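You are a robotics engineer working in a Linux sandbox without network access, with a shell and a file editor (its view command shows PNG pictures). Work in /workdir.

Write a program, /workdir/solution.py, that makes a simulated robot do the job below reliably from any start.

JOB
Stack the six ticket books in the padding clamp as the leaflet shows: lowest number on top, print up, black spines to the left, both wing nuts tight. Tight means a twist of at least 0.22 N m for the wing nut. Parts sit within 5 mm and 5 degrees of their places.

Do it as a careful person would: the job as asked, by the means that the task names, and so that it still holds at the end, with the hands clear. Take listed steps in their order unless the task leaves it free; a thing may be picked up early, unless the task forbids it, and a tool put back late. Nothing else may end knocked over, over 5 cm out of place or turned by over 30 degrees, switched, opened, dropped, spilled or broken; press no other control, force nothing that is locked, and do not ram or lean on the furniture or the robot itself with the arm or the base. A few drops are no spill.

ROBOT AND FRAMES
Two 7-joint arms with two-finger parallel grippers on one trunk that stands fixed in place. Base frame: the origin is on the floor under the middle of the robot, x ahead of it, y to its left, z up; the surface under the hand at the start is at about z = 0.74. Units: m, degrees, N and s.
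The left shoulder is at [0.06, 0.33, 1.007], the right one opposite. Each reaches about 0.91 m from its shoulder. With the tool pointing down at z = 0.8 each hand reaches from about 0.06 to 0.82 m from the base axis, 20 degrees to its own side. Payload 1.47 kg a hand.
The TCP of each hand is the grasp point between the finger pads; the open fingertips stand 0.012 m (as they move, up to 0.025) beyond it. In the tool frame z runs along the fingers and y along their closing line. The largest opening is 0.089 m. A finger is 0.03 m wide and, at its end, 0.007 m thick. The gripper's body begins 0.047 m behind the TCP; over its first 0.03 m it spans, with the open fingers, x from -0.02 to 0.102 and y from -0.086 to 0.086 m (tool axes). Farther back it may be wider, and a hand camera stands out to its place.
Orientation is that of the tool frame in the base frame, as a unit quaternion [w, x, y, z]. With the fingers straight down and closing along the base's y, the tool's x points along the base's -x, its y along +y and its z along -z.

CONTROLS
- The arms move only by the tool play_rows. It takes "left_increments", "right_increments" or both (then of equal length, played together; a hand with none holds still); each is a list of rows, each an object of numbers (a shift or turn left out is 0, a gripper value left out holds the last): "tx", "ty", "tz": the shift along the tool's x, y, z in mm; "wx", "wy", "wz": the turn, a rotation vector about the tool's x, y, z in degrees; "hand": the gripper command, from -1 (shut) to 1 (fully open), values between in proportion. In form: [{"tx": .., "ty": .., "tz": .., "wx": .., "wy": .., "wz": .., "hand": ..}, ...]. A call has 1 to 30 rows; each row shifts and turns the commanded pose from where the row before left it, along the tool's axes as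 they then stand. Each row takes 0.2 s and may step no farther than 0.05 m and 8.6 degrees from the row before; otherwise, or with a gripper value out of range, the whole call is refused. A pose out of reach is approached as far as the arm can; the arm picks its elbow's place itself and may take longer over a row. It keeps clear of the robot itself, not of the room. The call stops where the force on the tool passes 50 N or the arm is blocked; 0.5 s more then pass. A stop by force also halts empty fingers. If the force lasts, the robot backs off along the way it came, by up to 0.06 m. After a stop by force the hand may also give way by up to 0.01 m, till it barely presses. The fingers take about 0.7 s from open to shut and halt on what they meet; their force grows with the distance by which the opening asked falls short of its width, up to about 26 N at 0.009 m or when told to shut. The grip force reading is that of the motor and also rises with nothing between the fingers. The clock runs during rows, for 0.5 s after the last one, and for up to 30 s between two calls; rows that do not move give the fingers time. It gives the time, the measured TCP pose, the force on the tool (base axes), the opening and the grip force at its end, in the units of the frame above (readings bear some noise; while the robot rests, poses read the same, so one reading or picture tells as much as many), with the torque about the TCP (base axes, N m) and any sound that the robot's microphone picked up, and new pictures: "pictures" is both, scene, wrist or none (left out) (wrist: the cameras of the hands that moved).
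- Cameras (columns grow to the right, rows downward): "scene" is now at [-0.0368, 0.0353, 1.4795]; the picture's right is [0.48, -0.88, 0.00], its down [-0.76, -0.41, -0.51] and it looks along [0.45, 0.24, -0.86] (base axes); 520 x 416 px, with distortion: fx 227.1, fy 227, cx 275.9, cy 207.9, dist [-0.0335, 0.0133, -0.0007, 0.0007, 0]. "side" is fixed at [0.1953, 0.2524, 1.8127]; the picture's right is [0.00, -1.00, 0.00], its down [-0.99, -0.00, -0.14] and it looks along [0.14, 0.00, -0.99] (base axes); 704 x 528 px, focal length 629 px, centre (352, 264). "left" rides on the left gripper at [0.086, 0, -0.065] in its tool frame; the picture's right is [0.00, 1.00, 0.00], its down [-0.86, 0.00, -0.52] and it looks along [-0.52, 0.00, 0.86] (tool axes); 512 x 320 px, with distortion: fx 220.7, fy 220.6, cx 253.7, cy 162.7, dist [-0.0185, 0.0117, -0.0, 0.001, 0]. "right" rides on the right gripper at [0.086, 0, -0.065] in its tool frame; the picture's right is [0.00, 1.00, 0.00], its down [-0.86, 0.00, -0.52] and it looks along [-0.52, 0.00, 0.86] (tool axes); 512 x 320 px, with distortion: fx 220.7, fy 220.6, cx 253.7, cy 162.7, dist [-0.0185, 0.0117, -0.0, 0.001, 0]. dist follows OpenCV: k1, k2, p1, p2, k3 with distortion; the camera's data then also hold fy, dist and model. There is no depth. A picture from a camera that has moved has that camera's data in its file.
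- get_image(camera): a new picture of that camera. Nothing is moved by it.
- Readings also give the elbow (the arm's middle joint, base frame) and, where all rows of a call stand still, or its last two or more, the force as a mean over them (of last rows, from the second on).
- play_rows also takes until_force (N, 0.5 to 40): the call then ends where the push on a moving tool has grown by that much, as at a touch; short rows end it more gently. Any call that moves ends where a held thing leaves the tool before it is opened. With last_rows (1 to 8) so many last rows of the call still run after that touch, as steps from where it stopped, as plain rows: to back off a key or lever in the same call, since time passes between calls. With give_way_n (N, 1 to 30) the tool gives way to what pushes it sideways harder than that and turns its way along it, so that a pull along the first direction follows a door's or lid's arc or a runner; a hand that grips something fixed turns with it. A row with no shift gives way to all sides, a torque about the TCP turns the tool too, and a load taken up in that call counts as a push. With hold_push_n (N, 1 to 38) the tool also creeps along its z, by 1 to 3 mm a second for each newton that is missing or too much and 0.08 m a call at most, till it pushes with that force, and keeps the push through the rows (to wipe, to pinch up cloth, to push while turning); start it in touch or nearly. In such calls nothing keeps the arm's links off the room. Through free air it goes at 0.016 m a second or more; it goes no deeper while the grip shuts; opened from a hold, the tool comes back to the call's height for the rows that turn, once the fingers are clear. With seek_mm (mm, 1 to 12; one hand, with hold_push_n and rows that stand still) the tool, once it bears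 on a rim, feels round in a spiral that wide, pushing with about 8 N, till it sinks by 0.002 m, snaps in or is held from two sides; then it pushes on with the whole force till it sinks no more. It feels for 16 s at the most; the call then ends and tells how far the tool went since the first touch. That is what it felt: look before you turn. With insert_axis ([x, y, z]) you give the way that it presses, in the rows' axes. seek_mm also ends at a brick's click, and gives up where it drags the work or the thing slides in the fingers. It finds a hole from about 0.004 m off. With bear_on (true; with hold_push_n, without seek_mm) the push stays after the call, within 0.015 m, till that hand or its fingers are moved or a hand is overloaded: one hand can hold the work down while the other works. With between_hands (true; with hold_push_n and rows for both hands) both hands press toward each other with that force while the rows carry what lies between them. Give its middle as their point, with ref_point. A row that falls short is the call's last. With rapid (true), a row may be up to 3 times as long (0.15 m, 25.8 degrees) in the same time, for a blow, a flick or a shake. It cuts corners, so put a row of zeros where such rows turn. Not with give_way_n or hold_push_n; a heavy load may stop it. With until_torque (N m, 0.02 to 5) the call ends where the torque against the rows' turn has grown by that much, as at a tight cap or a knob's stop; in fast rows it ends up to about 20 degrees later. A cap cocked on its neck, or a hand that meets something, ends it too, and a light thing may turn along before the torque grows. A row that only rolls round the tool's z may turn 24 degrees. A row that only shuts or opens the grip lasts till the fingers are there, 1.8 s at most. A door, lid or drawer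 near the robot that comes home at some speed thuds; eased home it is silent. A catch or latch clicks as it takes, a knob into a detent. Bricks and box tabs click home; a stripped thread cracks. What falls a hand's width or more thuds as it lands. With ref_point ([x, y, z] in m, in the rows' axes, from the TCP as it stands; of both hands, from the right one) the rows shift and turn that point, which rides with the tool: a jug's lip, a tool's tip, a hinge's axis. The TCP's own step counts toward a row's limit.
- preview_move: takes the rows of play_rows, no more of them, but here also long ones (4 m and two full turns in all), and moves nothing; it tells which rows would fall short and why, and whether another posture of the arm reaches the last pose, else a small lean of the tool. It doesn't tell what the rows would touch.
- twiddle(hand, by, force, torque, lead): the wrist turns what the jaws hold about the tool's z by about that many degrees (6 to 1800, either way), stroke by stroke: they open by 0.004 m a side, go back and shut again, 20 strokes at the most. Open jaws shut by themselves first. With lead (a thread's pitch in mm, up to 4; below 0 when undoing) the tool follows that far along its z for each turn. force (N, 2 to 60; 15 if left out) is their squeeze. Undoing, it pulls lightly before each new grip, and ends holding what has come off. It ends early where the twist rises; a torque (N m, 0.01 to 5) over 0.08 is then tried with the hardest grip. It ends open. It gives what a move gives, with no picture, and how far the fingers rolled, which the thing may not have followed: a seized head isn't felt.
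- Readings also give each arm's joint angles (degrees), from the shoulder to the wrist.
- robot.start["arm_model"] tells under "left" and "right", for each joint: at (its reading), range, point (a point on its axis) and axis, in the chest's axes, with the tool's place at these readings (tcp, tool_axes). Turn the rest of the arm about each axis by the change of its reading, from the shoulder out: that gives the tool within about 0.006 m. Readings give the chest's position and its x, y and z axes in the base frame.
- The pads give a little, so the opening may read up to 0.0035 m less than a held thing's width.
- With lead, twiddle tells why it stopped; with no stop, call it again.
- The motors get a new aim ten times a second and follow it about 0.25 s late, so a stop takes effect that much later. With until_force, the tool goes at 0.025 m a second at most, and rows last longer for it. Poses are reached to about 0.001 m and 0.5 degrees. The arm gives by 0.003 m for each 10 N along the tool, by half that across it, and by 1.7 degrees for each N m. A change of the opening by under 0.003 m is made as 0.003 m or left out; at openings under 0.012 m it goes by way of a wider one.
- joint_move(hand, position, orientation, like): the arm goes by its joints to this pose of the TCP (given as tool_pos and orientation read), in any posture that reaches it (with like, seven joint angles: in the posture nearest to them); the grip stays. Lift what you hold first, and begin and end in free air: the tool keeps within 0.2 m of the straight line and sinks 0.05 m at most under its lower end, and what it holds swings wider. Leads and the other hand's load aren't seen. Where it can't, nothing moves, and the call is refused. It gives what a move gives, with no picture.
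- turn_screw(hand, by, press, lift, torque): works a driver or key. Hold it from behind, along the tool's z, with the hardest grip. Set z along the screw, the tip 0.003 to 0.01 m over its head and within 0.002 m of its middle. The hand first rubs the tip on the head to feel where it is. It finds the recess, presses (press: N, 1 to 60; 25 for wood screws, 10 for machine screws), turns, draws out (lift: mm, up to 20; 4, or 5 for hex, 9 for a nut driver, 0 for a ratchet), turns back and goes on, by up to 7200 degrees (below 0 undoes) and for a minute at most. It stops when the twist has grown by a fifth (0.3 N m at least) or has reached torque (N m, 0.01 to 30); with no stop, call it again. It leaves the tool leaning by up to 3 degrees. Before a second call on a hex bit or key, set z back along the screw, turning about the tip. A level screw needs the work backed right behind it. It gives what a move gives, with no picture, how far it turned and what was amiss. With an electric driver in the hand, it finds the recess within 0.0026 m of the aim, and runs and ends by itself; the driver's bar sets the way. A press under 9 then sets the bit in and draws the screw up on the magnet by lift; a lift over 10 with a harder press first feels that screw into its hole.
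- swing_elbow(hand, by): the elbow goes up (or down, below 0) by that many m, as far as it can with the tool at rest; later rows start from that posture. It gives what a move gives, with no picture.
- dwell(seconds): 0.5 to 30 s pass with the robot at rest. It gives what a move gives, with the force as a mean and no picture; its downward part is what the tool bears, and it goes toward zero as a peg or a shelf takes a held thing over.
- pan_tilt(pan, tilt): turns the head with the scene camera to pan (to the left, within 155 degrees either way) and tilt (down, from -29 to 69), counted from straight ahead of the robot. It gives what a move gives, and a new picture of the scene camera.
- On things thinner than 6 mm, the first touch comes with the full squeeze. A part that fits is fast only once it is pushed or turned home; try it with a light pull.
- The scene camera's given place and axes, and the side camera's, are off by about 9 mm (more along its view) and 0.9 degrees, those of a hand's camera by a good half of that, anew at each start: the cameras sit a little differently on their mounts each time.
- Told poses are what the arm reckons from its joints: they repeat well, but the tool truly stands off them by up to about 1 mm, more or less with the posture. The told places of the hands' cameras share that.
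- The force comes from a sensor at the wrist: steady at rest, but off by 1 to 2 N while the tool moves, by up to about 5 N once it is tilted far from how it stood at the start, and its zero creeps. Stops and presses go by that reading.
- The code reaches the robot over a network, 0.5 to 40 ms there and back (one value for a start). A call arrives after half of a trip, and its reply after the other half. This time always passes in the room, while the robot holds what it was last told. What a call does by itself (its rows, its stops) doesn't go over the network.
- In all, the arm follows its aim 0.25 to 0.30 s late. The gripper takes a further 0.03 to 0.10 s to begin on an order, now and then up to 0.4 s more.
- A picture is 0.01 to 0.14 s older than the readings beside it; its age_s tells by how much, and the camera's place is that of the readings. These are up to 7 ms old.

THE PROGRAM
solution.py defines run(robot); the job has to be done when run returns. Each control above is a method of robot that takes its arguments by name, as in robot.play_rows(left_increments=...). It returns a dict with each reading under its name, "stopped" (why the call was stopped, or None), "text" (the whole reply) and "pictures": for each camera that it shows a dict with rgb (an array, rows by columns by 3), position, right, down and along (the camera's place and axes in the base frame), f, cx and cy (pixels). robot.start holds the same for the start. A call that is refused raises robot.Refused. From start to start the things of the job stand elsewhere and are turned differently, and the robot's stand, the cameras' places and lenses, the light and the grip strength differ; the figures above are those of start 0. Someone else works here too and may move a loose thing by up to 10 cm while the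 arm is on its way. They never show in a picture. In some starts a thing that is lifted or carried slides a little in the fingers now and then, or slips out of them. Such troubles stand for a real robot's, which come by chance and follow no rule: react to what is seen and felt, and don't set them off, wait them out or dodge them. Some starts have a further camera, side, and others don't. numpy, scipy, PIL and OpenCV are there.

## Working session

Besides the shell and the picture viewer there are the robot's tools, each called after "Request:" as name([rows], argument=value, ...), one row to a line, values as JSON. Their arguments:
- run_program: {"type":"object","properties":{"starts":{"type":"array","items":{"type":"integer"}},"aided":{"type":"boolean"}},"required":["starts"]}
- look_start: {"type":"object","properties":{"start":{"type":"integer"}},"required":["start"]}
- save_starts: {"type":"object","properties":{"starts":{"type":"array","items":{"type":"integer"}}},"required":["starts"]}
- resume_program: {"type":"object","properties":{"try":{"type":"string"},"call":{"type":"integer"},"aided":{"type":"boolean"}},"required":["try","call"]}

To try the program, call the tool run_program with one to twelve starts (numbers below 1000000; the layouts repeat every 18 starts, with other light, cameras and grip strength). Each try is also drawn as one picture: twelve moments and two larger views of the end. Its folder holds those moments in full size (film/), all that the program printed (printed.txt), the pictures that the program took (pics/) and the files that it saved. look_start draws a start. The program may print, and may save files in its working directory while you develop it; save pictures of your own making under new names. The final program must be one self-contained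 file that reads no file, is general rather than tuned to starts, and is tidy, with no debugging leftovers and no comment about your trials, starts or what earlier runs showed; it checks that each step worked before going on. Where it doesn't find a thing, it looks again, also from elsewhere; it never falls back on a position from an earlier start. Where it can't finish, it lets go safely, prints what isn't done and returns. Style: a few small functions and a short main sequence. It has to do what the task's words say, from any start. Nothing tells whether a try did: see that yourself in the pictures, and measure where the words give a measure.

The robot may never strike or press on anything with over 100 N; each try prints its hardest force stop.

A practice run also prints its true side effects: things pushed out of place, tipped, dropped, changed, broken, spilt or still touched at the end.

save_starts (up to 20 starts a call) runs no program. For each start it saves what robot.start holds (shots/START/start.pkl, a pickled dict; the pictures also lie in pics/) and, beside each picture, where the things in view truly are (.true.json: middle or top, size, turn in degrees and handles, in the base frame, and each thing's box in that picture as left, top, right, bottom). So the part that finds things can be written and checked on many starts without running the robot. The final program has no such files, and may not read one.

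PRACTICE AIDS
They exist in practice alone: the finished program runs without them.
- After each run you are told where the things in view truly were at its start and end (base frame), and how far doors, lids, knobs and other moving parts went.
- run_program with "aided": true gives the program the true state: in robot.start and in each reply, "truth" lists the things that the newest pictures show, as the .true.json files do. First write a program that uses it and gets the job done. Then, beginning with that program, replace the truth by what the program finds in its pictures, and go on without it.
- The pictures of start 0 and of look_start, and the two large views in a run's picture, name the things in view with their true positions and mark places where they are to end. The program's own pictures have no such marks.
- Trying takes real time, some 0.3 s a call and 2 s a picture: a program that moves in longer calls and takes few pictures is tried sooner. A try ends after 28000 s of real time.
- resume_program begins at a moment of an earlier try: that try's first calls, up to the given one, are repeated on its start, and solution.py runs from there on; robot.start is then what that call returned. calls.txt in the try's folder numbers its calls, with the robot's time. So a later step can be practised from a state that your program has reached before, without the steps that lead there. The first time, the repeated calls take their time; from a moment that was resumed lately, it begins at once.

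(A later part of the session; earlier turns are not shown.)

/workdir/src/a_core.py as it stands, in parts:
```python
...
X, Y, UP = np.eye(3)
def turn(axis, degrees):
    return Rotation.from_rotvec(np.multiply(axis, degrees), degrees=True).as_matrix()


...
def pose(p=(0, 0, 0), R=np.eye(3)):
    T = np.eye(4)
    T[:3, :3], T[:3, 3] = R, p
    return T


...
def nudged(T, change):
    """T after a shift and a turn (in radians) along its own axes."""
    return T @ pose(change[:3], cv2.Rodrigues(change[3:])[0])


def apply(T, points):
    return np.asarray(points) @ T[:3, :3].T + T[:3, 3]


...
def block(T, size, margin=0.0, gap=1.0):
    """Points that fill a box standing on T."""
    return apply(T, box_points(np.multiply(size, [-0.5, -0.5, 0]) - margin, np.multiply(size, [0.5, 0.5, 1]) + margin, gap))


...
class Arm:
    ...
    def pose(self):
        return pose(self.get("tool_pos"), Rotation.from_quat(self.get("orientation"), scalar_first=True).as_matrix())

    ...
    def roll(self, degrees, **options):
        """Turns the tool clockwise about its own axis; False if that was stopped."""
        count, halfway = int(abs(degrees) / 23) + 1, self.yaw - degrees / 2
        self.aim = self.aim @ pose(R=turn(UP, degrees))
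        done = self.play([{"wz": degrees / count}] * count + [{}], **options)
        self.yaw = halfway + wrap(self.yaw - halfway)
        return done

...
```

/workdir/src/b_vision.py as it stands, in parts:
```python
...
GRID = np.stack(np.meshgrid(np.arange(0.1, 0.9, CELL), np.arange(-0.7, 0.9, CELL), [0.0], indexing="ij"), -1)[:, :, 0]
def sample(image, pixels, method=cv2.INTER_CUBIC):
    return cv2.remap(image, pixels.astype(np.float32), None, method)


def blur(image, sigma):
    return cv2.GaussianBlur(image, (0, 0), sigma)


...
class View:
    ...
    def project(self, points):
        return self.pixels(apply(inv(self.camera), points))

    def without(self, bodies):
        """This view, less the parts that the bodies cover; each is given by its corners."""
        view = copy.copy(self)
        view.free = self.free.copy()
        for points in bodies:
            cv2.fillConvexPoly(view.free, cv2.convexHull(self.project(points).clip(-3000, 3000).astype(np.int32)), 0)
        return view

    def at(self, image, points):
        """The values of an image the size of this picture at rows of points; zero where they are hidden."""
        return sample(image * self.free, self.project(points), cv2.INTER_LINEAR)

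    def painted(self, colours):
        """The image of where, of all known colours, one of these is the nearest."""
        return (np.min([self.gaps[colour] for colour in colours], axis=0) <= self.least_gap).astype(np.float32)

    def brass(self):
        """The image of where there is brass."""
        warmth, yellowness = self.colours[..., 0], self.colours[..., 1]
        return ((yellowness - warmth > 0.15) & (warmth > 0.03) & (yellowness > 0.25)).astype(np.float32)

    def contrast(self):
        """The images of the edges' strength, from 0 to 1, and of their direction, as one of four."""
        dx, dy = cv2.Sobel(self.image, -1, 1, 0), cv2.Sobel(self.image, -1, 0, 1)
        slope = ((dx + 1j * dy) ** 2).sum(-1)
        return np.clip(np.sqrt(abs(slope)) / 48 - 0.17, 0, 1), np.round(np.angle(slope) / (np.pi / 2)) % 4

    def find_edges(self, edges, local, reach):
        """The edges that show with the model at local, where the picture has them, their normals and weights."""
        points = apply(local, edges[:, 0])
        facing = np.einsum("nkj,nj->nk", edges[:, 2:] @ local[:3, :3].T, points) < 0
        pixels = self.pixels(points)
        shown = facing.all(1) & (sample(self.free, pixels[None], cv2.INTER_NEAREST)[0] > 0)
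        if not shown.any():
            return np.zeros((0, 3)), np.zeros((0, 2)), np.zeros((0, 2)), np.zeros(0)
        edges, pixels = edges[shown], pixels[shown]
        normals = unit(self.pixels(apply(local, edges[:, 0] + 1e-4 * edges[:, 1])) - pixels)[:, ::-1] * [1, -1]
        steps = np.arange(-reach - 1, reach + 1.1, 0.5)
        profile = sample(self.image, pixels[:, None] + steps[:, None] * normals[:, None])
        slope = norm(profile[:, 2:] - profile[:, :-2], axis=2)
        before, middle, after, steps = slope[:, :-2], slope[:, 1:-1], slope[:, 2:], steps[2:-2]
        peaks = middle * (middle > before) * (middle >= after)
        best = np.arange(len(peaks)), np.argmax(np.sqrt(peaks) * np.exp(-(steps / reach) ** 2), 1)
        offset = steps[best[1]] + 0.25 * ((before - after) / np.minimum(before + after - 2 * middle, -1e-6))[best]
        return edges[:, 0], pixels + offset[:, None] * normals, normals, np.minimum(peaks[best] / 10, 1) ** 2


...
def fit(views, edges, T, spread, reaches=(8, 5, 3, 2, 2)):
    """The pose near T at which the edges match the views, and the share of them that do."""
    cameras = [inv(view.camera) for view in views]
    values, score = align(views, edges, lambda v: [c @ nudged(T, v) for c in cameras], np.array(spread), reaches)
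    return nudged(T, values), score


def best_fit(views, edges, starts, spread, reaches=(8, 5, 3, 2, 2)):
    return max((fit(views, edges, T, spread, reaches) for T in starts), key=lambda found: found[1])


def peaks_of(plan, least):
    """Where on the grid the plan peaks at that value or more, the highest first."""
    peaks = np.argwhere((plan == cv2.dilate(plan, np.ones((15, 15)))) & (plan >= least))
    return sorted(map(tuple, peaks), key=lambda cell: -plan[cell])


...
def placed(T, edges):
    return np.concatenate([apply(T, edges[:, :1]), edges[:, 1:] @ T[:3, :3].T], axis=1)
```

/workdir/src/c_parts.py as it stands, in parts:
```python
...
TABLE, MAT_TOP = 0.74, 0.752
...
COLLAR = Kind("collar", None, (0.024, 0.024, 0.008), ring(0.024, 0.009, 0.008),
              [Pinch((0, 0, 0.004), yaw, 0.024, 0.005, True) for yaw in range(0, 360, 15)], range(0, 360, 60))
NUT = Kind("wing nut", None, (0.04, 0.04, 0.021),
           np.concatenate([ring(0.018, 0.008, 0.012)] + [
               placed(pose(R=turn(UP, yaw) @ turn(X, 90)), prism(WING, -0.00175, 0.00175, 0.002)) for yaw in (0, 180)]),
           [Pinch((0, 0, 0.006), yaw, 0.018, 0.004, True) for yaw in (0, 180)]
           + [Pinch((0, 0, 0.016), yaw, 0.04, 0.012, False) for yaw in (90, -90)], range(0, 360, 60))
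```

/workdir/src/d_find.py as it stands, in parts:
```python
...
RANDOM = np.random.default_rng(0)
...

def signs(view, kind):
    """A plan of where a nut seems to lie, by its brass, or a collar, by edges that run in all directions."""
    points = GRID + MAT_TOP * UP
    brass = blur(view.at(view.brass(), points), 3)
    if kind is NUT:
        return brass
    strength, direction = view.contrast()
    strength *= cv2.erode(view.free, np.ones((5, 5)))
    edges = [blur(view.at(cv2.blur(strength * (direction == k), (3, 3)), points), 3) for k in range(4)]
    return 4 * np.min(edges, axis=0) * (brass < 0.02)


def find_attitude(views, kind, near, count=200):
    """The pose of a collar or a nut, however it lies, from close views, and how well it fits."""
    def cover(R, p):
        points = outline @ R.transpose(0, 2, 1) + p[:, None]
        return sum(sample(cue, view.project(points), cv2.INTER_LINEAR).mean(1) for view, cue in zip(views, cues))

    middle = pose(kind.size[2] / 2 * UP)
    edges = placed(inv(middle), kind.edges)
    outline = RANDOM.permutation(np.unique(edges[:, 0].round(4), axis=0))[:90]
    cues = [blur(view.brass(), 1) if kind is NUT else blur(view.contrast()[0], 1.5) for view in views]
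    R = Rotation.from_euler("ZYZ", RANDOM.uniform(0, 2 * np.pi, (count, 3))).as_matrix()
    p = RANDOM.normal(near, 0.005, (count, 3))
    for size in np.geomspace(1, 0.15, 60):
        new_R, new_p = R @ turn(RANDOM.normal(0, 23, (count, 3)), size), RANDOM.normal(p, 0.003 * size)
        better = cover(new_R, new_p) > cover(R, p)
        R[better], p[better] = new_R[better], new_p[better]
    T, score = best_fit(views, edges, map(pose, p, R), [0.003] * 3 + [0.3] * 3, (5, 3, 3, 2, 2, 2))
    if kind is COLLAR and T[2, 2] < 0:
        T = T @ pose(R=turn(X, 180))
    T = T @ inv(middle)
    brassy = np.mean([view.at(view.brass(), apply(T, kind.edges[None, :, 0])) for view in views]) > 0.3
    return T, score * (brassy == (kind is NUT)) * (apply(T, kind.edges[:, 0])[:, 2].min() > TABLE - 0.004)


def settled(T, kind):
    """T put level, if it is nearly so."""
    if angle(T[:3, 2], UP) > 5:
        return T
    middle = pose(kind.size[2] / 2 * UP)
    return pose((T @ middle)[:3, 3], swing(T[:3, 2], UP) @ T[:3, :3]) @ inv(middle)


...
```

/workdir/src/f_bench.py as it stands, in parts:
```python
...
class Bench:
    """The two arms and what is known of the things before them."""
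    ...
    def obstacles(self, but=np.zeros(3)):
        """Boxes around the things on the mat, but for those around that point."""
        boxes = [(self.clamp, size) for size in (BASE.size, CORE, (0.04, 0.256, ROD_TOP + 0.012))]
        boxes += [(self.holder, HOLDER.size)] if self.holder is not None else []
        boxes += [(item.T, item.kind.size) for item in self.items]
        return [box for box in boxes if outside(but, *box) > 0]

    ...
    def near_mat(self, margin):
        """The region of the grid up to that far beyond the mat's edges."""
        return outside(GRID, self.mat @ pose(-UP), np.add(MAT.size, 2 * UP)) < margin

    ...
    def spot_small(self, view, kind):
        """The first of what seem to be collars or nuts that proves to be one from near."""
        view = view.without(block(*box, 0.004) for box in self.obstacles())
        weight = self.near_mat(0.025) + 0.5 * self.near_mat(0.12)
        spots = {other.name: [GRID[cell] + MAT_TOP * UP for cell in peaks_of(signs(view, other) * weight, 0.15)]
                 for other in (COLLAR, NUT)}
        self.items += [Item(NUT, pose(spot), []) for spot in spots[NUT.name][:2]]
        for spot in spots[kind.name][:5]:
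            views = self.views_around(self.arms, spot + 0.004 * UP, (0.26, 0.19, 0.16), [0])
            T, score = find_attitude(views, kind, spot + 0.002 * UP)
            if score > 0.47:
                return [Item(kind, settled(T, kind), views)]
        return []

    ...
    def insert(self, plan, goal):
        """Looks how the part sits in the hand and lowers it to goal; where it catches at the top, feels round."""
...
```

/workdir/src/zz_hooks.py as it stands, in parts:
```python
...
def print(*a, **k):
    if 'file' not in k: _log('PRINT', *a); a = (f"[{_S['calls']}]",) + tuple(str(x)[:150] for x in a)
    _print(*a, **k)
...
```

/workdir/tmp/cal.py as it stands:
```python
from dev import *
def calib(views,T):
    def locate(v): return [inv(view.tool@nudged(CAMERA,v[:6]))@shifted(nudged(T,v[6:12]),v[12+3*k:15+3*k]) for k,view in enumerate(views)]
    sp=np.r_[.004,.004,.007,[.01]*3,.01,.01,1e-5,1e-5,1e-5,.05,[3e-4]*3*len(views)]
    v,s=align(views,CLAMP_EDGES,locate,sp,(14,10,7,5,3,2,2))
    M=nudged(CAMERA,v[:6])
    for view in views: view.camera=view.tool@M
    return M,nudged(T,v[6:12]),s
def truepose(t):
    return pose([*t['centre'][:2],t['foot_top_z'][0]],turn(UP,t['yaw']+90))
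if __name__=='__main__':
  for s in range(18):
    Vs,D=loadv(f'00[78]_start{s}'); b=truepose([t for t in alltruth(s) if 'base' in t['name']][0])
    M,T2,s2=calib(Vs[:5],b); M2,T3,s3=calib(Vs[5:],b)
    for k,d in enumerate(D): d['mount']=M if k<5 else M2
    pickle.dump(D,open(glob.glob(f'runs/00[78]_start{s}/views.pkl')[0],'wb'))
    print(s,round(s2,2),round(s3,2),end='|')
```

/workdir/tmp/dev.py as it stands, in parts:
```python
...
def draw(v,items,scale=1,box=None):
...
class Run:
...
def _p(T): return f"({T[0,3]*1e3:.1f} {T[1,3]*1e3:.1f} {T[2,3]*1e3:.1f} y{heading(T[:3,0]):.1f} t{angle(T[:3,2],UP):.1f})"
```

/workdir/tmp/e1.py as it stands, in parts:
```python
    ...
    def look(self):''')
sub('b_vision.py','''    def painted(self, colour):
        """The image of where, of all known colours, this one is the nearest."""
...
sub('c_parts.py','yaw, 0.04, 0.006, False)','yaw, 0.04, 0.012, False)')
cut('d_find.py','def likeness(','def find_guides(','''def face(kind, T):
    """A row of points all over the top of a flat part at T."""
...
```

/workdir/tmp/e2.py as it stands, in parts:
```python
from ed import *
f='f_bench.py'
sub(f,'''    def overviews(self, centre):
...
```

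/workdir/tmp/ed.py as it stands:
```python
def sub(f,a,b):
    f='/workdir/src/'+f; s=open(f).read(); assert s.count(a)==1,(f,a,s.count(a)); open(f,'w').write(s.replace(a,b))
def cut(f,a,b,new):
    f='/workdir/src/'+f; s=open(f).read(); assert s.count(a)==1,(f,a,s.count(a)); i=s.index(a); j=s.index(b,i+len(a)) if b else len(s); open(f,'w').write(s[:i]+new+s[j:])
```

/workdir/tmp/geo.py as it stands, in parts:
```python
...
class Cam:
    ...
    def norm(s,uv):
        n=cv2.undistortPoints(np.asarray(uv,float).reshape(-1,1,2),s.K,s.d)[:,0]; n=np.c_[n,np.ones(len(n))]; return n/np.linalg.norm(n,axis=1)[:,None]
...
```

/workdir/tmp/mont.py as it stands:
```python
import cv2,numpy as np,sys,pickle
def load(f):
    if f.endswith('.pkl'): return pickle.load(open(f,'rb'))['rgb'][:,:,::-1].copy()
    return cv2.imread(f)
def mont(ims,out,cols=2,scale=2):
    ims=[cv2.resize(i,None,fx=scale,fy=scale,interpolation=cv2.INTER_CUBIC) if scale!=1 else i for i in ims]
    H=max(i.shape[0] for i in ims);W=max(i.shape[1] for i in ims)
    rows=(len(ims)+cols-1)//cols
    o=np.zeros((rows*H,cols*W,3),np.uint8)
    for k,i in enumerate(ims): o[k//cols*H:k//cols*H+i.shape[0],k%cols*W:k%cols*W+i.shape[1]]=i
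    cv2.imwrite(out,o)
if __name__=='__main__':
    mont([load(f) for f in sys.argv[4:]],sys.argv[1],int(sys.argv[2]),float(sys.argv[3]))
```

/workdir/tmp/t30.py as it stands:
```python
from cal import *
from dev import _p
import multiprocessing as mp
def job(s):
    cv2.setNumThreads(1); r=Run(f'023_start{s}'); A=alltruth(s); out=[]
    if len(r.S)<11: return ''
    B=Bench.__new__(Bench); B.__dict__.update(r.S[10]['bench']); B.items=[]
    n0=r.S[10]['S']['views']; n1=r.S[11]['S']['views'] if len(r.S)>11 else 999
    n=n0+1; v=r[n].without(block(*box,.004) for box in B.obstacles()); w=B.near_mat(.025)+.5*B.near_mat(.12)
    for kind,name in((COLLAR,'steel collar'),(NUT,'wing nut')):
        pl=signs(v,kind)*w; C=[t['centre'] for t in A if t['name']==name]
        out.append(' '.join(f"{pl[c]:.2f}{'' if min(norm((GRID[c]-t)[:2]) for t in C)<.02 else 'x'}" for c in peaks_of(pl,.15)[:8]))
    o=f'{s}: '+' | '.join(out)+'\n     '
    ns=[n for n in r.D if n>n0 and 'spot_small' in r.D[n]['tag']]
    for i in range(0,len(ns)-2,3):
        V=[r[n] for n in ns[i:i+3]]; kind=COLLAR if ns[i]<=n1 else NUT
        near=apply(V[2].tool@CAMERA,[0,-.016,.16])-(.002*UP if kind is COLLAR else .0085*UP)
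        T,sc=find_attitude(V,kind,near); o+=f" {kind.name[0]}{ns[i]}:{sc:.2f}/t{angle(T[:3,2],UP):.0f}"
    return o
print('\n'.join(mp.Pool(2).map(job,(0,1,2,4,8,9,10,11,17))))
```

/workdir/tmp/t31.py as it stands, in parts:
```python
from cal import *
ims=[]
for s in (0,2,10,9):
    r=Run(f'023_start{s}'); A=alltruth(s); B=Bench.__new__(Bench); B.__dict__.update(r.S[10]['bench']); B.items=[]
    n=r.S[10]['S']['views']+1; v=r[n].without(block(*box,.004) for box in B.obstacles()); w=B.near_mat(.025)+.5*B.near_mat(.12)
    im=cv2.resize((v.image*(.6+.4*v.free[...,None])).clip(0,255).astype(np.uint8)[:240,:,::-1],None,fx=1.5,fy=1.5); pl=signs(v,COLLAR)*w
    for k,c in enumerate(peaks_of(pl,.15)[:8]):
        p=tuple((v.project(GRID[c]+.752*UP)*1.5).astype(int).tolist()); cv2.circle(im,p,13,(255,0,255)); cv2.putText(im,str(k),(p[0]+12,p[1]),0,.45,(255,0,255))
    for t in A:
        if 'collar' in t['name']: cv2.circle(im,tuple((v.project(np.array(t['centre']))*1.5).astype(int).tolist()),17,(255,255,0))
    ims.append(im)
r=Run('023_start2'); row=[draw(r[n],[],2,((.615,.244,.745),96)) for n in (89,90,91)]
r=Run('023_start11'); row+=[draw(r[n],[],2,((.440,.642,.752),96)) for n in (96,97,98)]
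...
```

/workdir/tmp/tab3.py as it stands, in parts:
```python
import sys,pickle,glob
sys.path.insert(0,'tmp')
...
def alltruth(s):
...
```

View /workdir/tmp/a.png

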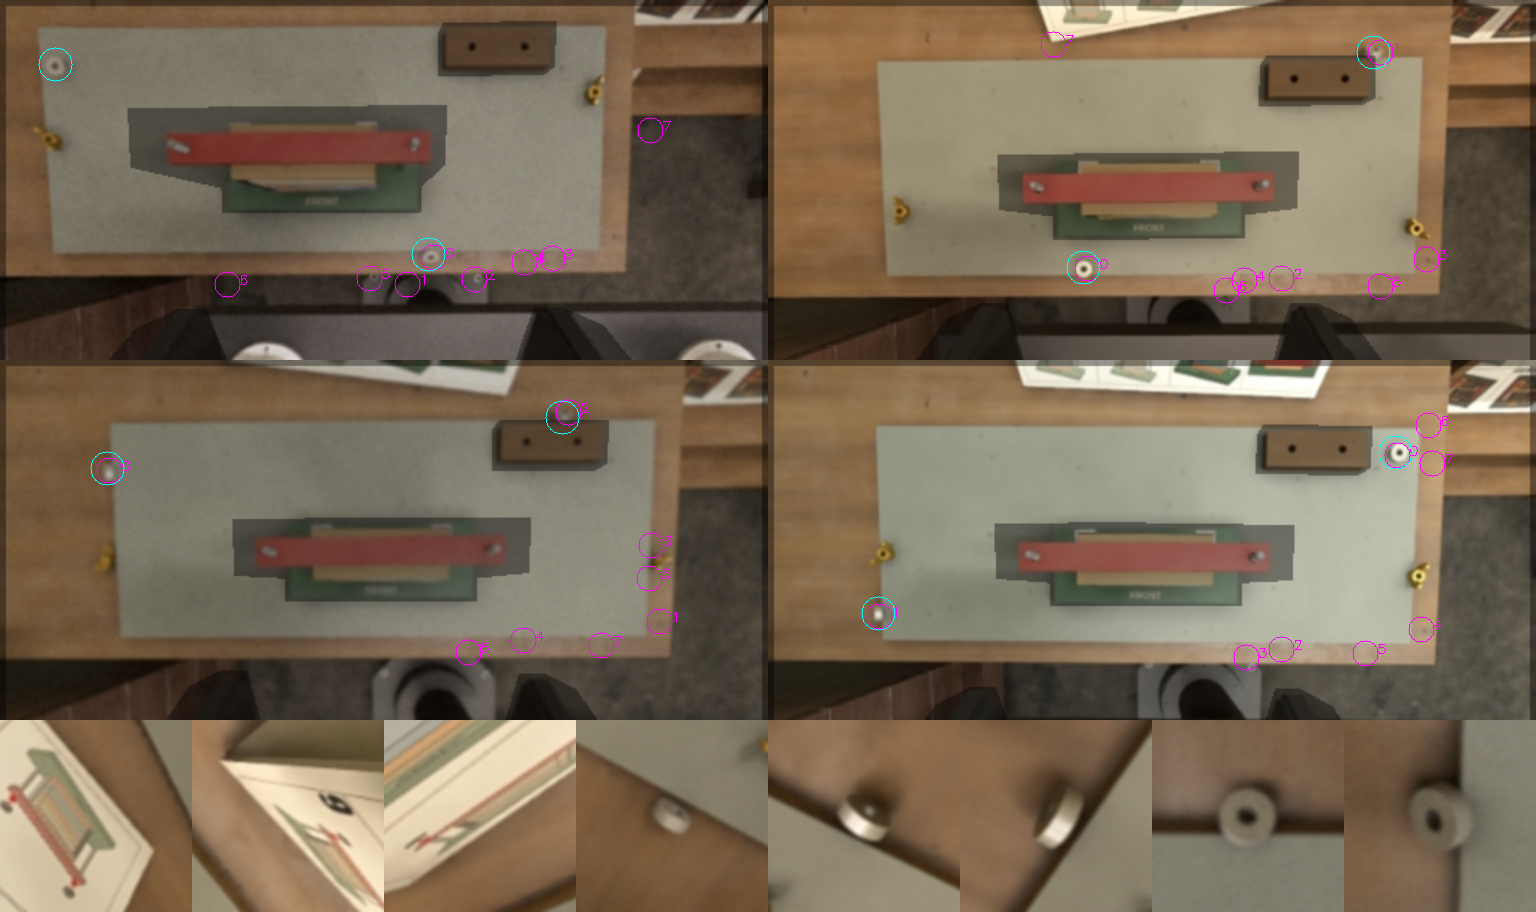

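```bash
cd /workdir && cat > tmp/t32.py <<'E'
from cal import *
from dev import _p
r=Run('023_start11'); V=[r[n] for n in (96,97,98)]; print([t for t in alltruth(11) if 'collar' in t['name']])
res=[]
for yaw in range(0,180,10):
    T=pose([.440,.642,.752],turn(UP,yaw)@turn(X,90))@pose(-.004*UP)
    res.append(fit(V,COLLAR.edges,T,[.002,.001,.002,.1,.1,.1],(4,3,2,2)))
res.sort(key=lambda x:-x[1])
for T,s in res[:3]: print(_p(T),T[:3,2],s)
T2,s=find_attitude(V,COLLAR,np.array([.440,.642,.754])); print(_p(T2),T2[:3,2],s)
cv2.imwrite('tmp/a.png',np.vstack([np.hstack([draw(v,[(COLLAR.edges,T)],5,((.440,.642,.752),60)) for v in V]) for T in (res[0][0],T2)]))
E
python tmp/t32.py
```

```text
[{'name': 'steel collar', 'centre': [0.44, 0.642, 0.752], 'size': [0.024, 0.024, 0.008], 'yaw': -3.0, 'tilt': 90, 'foot_top_z': [0.737, 0.766]}, {'name': 'steel collar', 'centre': [0.377, -0.13, 0.756], 'size': [0.024, 0.024, 0.008], 'yaw': 166.0, 'tilt': 0, 'foot_top_z': [0.752, 0.76]}]
(440.1 637.7 752.4 y176.9 t89.8) [0.05 1.   0.  ] 0.6539577199050958
(440.5 645.7 752.4 y-2.5 t90.1) [-0.04 -1.   -0.  ] 0.650846833317045
(440.0 637.7 752.4 y176.3 t89.8) [0.06 1.   0.  ] 0.6424495479673432
(440.2 637.7 752.5 y177.3 t89.8) [0.05 1.   0.  ] 0.6477451504950937
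```

View /workdir/tmp/a.png

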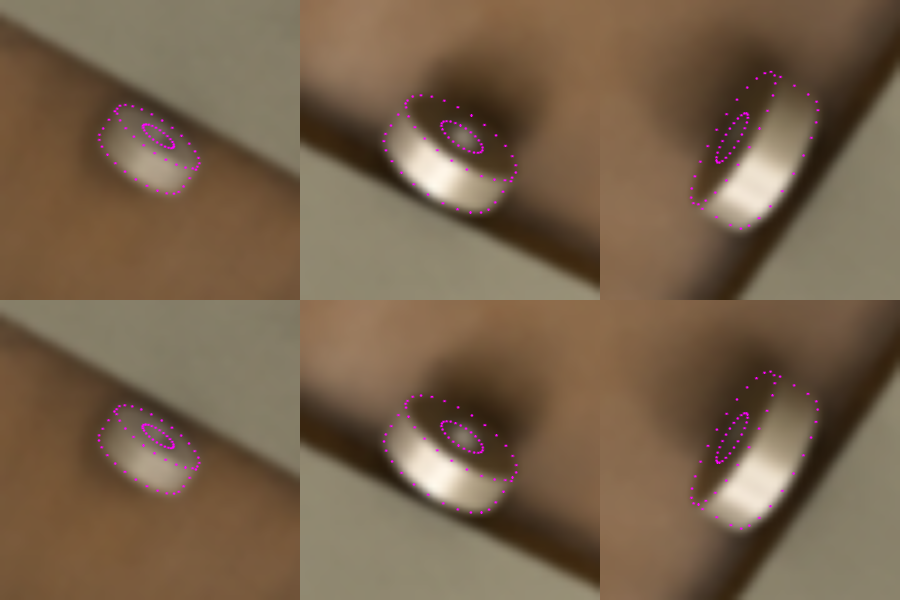

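```bash
cd /workdir && python - <<'E'
import sys; sys.path.insert(0,'tmp')
from ed import *
cut('d_find.py','def signs(','def settled(','''def signs(view, kind):
    """A plan of where a nut seems to lie, by its brass, or a collar, by edges of all directions amid mat or wood."""
    def around(image, cells):
        return blur(view.at(image, GRID + MAT_TOP * UP), cells)

    if kind is NUT:
        return around(view.brass(), 3)
    strength, direction = view.contrast()
    strength *= cv2.erode(view.free, np.ones((5, 5)))
    edges = np.min([around(cv2.blur(strength * (direction == k), (3, 3)), 3) for k in range(4)], axis=0)
    ground = around(view.painted(["mat", "wood"]), 7) / (around(np.float32(1), 7) + 0.01)
    return 6 * edges * ground ** 2 * (around(view.brass(), 5) < 0.02)


def find_attitude(views, kind, near, count=200):
    """The pose of a collar or a nut, however it lies, from close views, and how well it fits."""
    def cover(R, p):
        points = outline @ R.transpose(0, 2, 1) + p[:, None]
        return sum(sample(cue, view.project(points), cv2.INTER_LINEAR).mean(1) for view, cue in zip(views, cues))

    def refined(starts):
        return best_fit(views, edges, starts, [0.003] * 3 + [0.3] * 3, (5, 3, 3, 2, 2, 2))

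    middle = pose(kind.size[2] / 2 * UP)
    edges = placed(inv(middle), kind.edges)
    outline = RANDOM.permutation(np.unique(edges[:, 0].round(4), axis=0))[:90]
    cues = [blur(view.brass(), 1) if kind is NUT else blur(view.contrast()[0], 1.5) for view in views]
    R = Rotation.from_euler("ZYZ", RANDOM.uniform(0, 2 * np.pi, (count, 3))).as_matrix()
    p = RANDOM.normal(near, 0.005, (count, 3))
    for size in np.geomspace(1, 0.15, 60):
        new_R, new_p = R @ turn(RANDOM.normal(0, 23, (count, 3)), size), RANDOM.normal(p, 0.003 * size)
        better = cover(new_R, new_p) > cover(R, p)
        R[better], p[better] = new_R[better], new_p[better]
    T, _ = refined(map(pose, p, R))
    T, score = refined([T] + [nudged(T, change) for change in RANDOM.normal(0, [0.002] * 3 + [0.3] * 3, (count // 3, 6))])
    T = T @ pose(R=turn(X, 180 * (kind is COLLAR and T[2, 2] < 0))) @ inv(middle)
    points = apply(T, kind.edges[:, 0])
    brassy = np.mean([view.at(view.brass(), points[None]) for view in views]) > 0.3
    return T, score * (brassy == (kind is NUT) and points[:, 2].min() > TABLE - 0.004)


''')
sub('f_bench.py','weight = self.near_mat(0.025) + 0.5 * self.near_mat(0.12)','weight = 1.5 * self.near_mat(-0.01) + 0.5 * self.near_mat(0.02) + 0.5 * self.near_mat(0.12)')
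E
sed -i 's/w=B.near_mat(.025)+.5\*B.near_mat(.12)/w=1.5*B.near_mat(-.01)+.5*B.near_mat(.02)+.5*B.near_mat(.12)/; s/ns=\[n for n in r.D if n>n0/ns=[n for n in r.D if s in (2,11) and n>n0/' tmp/t30.py; time python tmp/t30.py | grep -v '^ *$'
```

```text
0: 1.75 1.14x 1.10x 1.04x 1.03x 1.01x 0.83x 0.74x | 1.47 0.33
1: 2.84 1.37 0.51x 0.39x 0.36x 0.35x 0.34x 0.33x | 1.66 1.53
2: 2.44 0.77x 0.66x 0.62 0.57x 0.52x 0.51x 0.48x | 1.69 1.20
      c78:0.91/t1 c86:0.42/t79 c89:0.68/t70 c94:0.44/t80 c97:0.90/t38 c102:0.89/t1 w110:0.76/t0 w118:0.74/t1
4: 0.87 0.78 0.74x 0.52x 0.46x 0.43x 0.42x 0.41x | 1.70 0.72
8: 2.72 2.50 0.76x 0.57x 0.50x 0.49x 0.48x 0.47x | 1.69 1.60
9: 2.58 0.88 0.74x 0.60x 0.52x 0.51x 0.50x 0.47x | 1.62 0.70
10: 0.85 0.52x 0.49x 0.48x 0.47x 0.45x 0.45x 0.45x | 0.73 0.43
11: 1.99 0.92x 0.64 0.50x 0.48x 0.41x 0.41x 0.39x | 1.63 0.71
      c77:0.89/t1 c85:0.00/t69 c88:0.31/t57 c91:0.00/t90 c96:0.57/t78 c101:0.86/t1 w109:0.63/t90 w114:0.71/t3 w122:0.65/t125 w128:0.76/t1
17: 2.13 1.57 0.57x 0.48x 0.46x 0.40x 0.39x 0.38x | 0.74 0.63
real	0m30.777s
user	0m53.682s
sys	0m0.296s
```

```bash
cd /workdir
sed -i 's/w=B.near_mat(.025)+.5\*B.near_mat(.12)/w=1.5*B.near_mat(-.01)+.5*B.near_mat(.02)+.5*B.near_mat(.12)/; s/for s in (0,2,10,9)/for s in (0,2,10,11)/; /^r=Run(.023_start2.); row/,$d' tmp/t31.py && echo "cv2.imwrite('tmp/a.png',np.vstack([np.hstack(ims[:2]),np.hstack(ims[2:])]))" >> tmp/t31.py && python tmp/t31.py
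```

```text
(no output)
```

View /workdir/tmp/a.png

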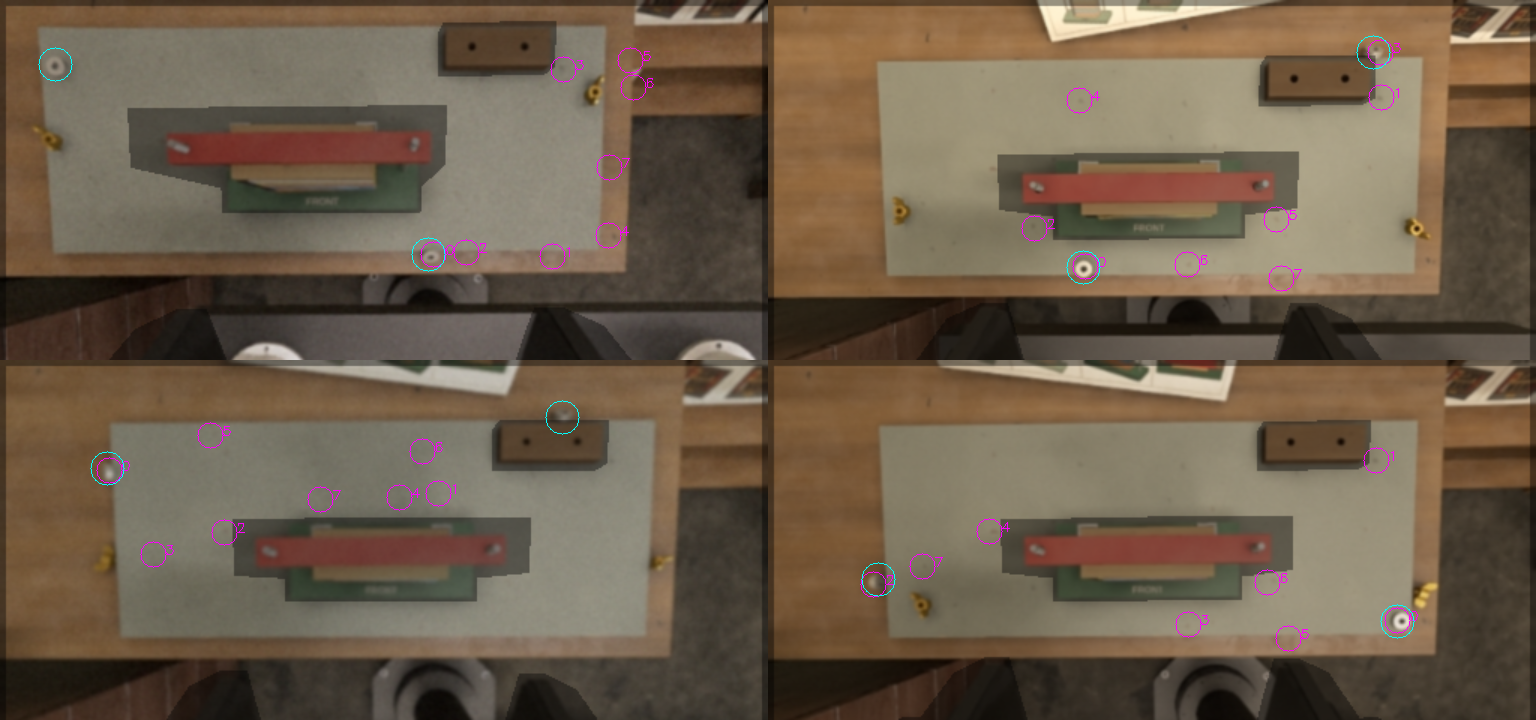

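```bash
cd /workdir && cat > tmp/t33.py <<'E'
from cal import *
D=[]
for s in (0,1,2,4,8,9,10,11,17):
    r=Run(f'023_start{s}'); A=alltruth(s); B=Bench.__new__(Bench); B.__dict__.update(r.S[10]['bench']); B.items=[]
    n0=r.S[10]['S']['views']; ns=[n0+1]+([n for n in r.D if n>n0+12 and 'overviews' in r.D[n]['tag']][:6] if s==10 else [])
    for n in ns: D.append((s,n,r[n].without(block(*box,.004) for box in B.obstacles()),B,[t['centre'] for t in A if 'collar' in t['name']]))
def sig(view,pre,win,mode):
    def around(image,cells): return blur(view.at(image,GRID+MAT_TOP*UP),cells)
    im=blur(np.log(view.image+10),pre); dx,dy=cv2.Sobel(im,-1,1,0),cv2.Sobel(im,-1,0,1); ok=cv2.erode(view.free,np.ones((5,5)))
    z=((dx+1j*dy)**2).sum(-1)*ok
    if mode: z=z/np.sqrt(abs(z)+1e-9)
    a,b,c=(around(np.float32(q),win) for q in (abs(z),z.real,z.imag))
    e=np.maximum(a-np.hypot(b,c),0)
    if not mode: e=np.sqrt(e)
    ground=around(view.painted(['mat','wood']),7)/(around(np.float32(1),7)+.01)
    return e*ground*(around(view.brass(),3)<.1)
for pre,win,mode in ((.5,3,0),(1,3,0),(1.5,3,0),(1,2,0),(1,3,1),(1,4,1)):
    o=f'{pre,win,mode}: '
    for s,n,v,B,C in D:
        pl=sig(v,pre,win,mode)*(.5*B.near_mat(.02)+.5*B.near_mat(.12)); pk=peaks_of(pl,.01)[:12]
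        o+=f" {s}["+','.join(f'{k}:{pl[c]*100:.0f}' for k,c in enumerate(pk) if min(norm((GRID[c]-t)[:2]) for t in C)<.02)+']'
    print(o)
E
python tmp/t33.py
```

```text
(0.5, 3, 0):  0[4:87,8:57] 1[0:139,4:91] 2[0:231,6:81] 4[0:134,4:77] 8[0:185,1:173] 9[0:206,1:157] 10[0:110,3:61] 10[] 10[] 10[] 10[] 10[] 11[0:179,2:87] 17[0:152,1:128]
(1, 3, 0):  0[4:63,11:42] 1[0:97,4:70] 2[0:159] 4[0:117,3:64] 8[0:130,1:124] 9[0:141,1:136] 10[0:97,5:53] 10[] 10[] 10[] 10[] 10[] 11[0:124,1:77] 17[0:112,1:98]
(1.5, 3, 0):  0[8:44] 1[3:57,9:48] 2[0:94] 4[0:97,5:50] 8[0:79,1:79] 9[0:111,1:84] 10[0:83,5:44] 10[2:51] 10[] 10[] 10[] 10[] 11[0:79,1:65] 17[0:77,1:70]
(1, 2, 0):  0[6:68,10:52] 1[0:121,1:76] 2[0:192,1:88,4:72] 4[0:142,1:77] 8[0:165,1:146] 9[0:182,1:168] 10[0:113,2:66] 10[1:75] 10[2:61] 10[] 10[] 10[] 11[0:145,1:95] 17[0:125,1:103]
(1, 3, 1):  0[3:50,8:35] 1[0:77,7:39] 2[0:126,5:43,6:41] 4[0:87,2:48] 8[0:100,1:97] 9[0:106,1:104] 10[0:76,6:33] 10[2:43] 10[3:41] 10[] 10[4:40] 10[] 11[0:107,1:58] 17[0:95,1:82]
(1, 4, 1):  0[3:39] 1[0:58,9:33] 2[0:93,11:32] 4[0:66,4:37] 8[0:77,1:74] 9[0:80,1:76] 10[0:59,9:24] 10[5:31] 10[5:30] 10[] 10[5:29] 10[] 11[0:85,1:44] 17[0:76,1:67]
```

```bash
cd /workdir && python - <<'E'
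s=open('tmp/t33.py').read(); s=s[:s.index('def sig(')]
s+='''
def sig(view,rad,win,mode):
    plan=view.at(np.float32(1),GRID+MAT_TOP*UP)>.99
    im=sample(np.log(view.image+10),view.project(GRID+MAT_TOP*UP),cv2.INTER_LINEAR)
    def around(image,cells): return blur(view.at(image,GRID+MAT_TOP*UP),cells)
    offs=np.unique(np.round(rad*np.c_[np.cos(np.arange(48)*np.pi/24),np.sin(np.arange(48)*np.pi/24)]).astype(int),axis=0)
    if mode==0: e=np.min([norm(im-np.roll(im,o,(0,1)),axis=-1) for o in offs],axis=0)
    else:
        st=np.stack([np.roll(im,o,(0,1)) for o in offs]); e=norm(im-im.clip(st.min(0),st.max(0)),axis=-1)
    ground=around(view.painted(['mat','wood']),7)/(around(np.float32(1),7)+.01)
    return blur(e*plan,win)*ground*(around(view.brass(),3)<.1)
for rad,win,mode in ((7,2,0),(9,2,0),(7,3,0),(7,2,1),(9,2,1),(6,2,0)):
    o=f'{rad,win,mode}: '
    for s,n,v,B,C in D:
        pl=sig(v,rad,win,mode)*(.5*B.near_mat(.02)+.5*B.near_mat(.12)); pk=peaks_of(pl,.002)[:12]
        o+=f" {s}["+','.join(f'{k}:{pl[c]*1000:.0f}' for k,c in enumerate(pk) if min(norm((GRID[c]-t)[:2]) for t in C)<.02)+']'
    print(o)
'''
open('tmp/t34.py','w').write(s)
E
python tmp/t34.py
```

```text
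(7, 2, 0):  0[1:110,9:45] 1[0:138,1:137] 2[0:233,1:215] 4[0:250,1:118] 8[0:199,1:143] 9[0:312,1:217] 10[0:209,1:189] 10[0:199] 10[0:180] 10[] 10[0:186] 10[] 11[0:217,1:212] 17[0:197,1:122]
(9, 2, 0):  0[2:97,4:70] 1[0:206,1:188] 2[0:316,1:229] 4[0:244,1:128] 8[0:254,1:212] 9[0:302,1:295] 10[0:199,1:190] 10[0:195] 10[0:184] 10[0:300] 10[0:178] 10[0:260] 11[0:328,1:137] 17[0:256,1:143]
(7, 3, 0):  0[2:72,9:33] 1[0:96,1:84] 2[0:158,1:120] 4[0:147,1:83] 8[0:147,1:108] 9[0:185,1:154] 10[0:126,1:116] 10[0:120] 10[1:118] 10[] 10[0:122] 10[] 11[0:154,1:142] 17[0:145,1:93]
(7, 2, 1):  0[2:77,3:37] 1[0:133,1:109] 2[0:219,1:185] 4[0:226,1:89] 8[0:182,1:117] 9[0:289,1:195] 10[0:193,1:171] 10[0:185] 10[0:155,10:16] 10[] 10[0:163] 10[] 11[0:201,1:166] 17[0:181,1:97]
(9, 2, 1):  0[3:60,4:58] 1[0:204,1:154] 2[0:308,1:210] 4[0:215,1:96] 8[0:240,1:185] 9[0:289,1:275] 10[0:181,1:167] 10[0:177] 10[0:154] 10[] 10[0:155] 10[] 11[0:306,2:87] 17[0:242,1:114]
(6, 2, 0):  0[2:75] 1[0:55,1:51] 2[0:207,1:88] 4[0:259,1:118] 8[0:106,1:62] 9[0:326,1:110] 10[0:215,1:186] 10[0:189] 10[0:166] 10[0:267] 10[0:176] 10[] 11[0:262,2:73] 17[1:80,5:63]
```

```bash
cd /workdir && python - <<'E'
import sys; sys.path.insert(0,'tmp')
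from ed import *
cut('d_find.py','def signs(','def find_attitude(','''def signs(view, kind):
    """A plan of where a nut seems to lie, by its brass, or a collar, as a spot on mat or wood unlike all round it."""
    def around(image, cells):
        return blur(view.at(image, points), cells)

    points = GRID + MAT_TOP * UP
    if kind is NUT:
        return around(view.brass(), 3)
    plan = sample(np.log(view.image + 10), view.project(points), cv2.INTER_LINEAR)
    ring_cells = np.round(9 * turn(UP * np.arange(48)[:, None], 7.5)[:, 0, :2]).astype(int)
    unlike = np.min([norm(plan - np.roll(plan, cell, (0, 1)), axis=-1) for cell in ring_cells], axis=0)
    ground = around(view.painted(["mat", "wood"]), 7) / (around(np.float32(1), 7) + 0.01)
    return 5 * blur(unlike * (view.at(np.float32(1), points) > 0.99), 2) * ground * (around(view.brass(), 3) < 0.1)


''')
sub('d_find.py','''    def refined(starts):
        return best_fit(views, edges, starts, [0.003] * 3 + [0.3] * 3, (5, 3, 3, 2, 2, 2))
''','''    def refined(starts, reach):
        return best_fit(views, edges, starts, [0.003] * 3 + [0.3] * 3, (reach, 3, 2, 2, 2))
''')
sub('d_find.py','refined(map(pose, p, R))','refined(map(pose, p, R), 5)')
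sub('d_find.py','''    T, score = refined([T] + [nudged(T, change) for change in RANDOM.normal(0, [0.002] * 3 + [0.3] * 3, (count // 3, 6))])
''','''    T, score = refined([T] + [nudged(T, change) for change in RANDOM.normal(0, [0.001] * 3 + [0.3] * 3, (count // 2, 6))], 2)
''')
sub('d_find.py','blur(view.contrast()[0], 1.5)','blur(view.contrast(), 1.5)')
cut('b_vision.py','    def contrast(self):','    def find_edges','''    def contrast(self):
        """The image of the edges' strength, from 0 to 1."""
        slope = norm(np.dstack([cv2.Sobel(self.image, -1, 1, 0), cv2.Sobel(self.image, -1, 0, 1)]), axis=-1)
        return np.clip(slope / 48 - 0.17, 0, 1)

''')
sub('f_bench.py','weight = 1.5 * self.near_mat(-0.01) + 0.5 * self.near_mat(0.02) + 0.5 * self.near_mat(0.12)','weight = 0.5 * self.near_mat(0.02) + 0.5 * self.near_mat(0.12)')
sub('f_bench.py','weight, 0.15)]','weight, 0.12)]')
E
sed -i 's/w=1.5\*B.near_mat(-.01)+/w=/; s/peaks_of(pl,.15)/peaks_of(pl,.12)/; s/s in (2,11) and/s in (4,11) and/' tmp/t30.py; python tmp/t30.py | grep -v '^ *$'; python build.py dev
```

```text
0: 0.76x 0.59x 0.49 0.37x 0.35 0.27x 0.26x 0.26x | 0.59 0.33
1: 1.03 0.94 0.26x 0.26x 0.25x 0.24x 0.24x 0.23x | 0.66 0.61
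2: 1.58 1.15 0.31x 0.29x 0.27x 0.26x 0.24x 0.24x | 0.68 0.65
4: 1.24 0.64 0.35x 0.34x 0.27x 0.25x 0.24x 0.24x | 0.72 0.68
      c88:0.78/t49 c92:0.79/t49 c97:0.88/t0 c105:0.79/t48 c110:0.83/t1 w118:0.56/t89 w123:0.70/t2 w131:0.58/t71 w136:0.56/t90 w141:0.66/t128 w146:0.67/t129
8: 1.27 1.06 0.30x 0.24x 0.23x 0.23x 0.22x 0.21x | 0.67 0.64
9: 1.51 1.48 0.59x 0.26x 0.25x 0.24x 0.22x 0.21x | 0.71 0.70
10: 1.01 0.95 0.61x 0.39x 0.24x 0.22x 0.22x 0.21x | 0.73 0.43
11: 1.63 0.72 0.58x 0.27x 0.23x 0.22x 0.21x 0.20x | 0.71 0.65
      c77:0.89/t1 c85:0.00/t69 c88:0.00/t69 c91:0.00/t80 c96:0.66/t90 c101:0.86/t0 w109:0.63/t90 w114:0.71/t3 w122:0.65/t125 w128:0.76/t1
17: 1.28 0.71 0.48x 0.42x 0.41x 0.41x 0.28x 0.26x | 0.74 0.63
1136 lines
```

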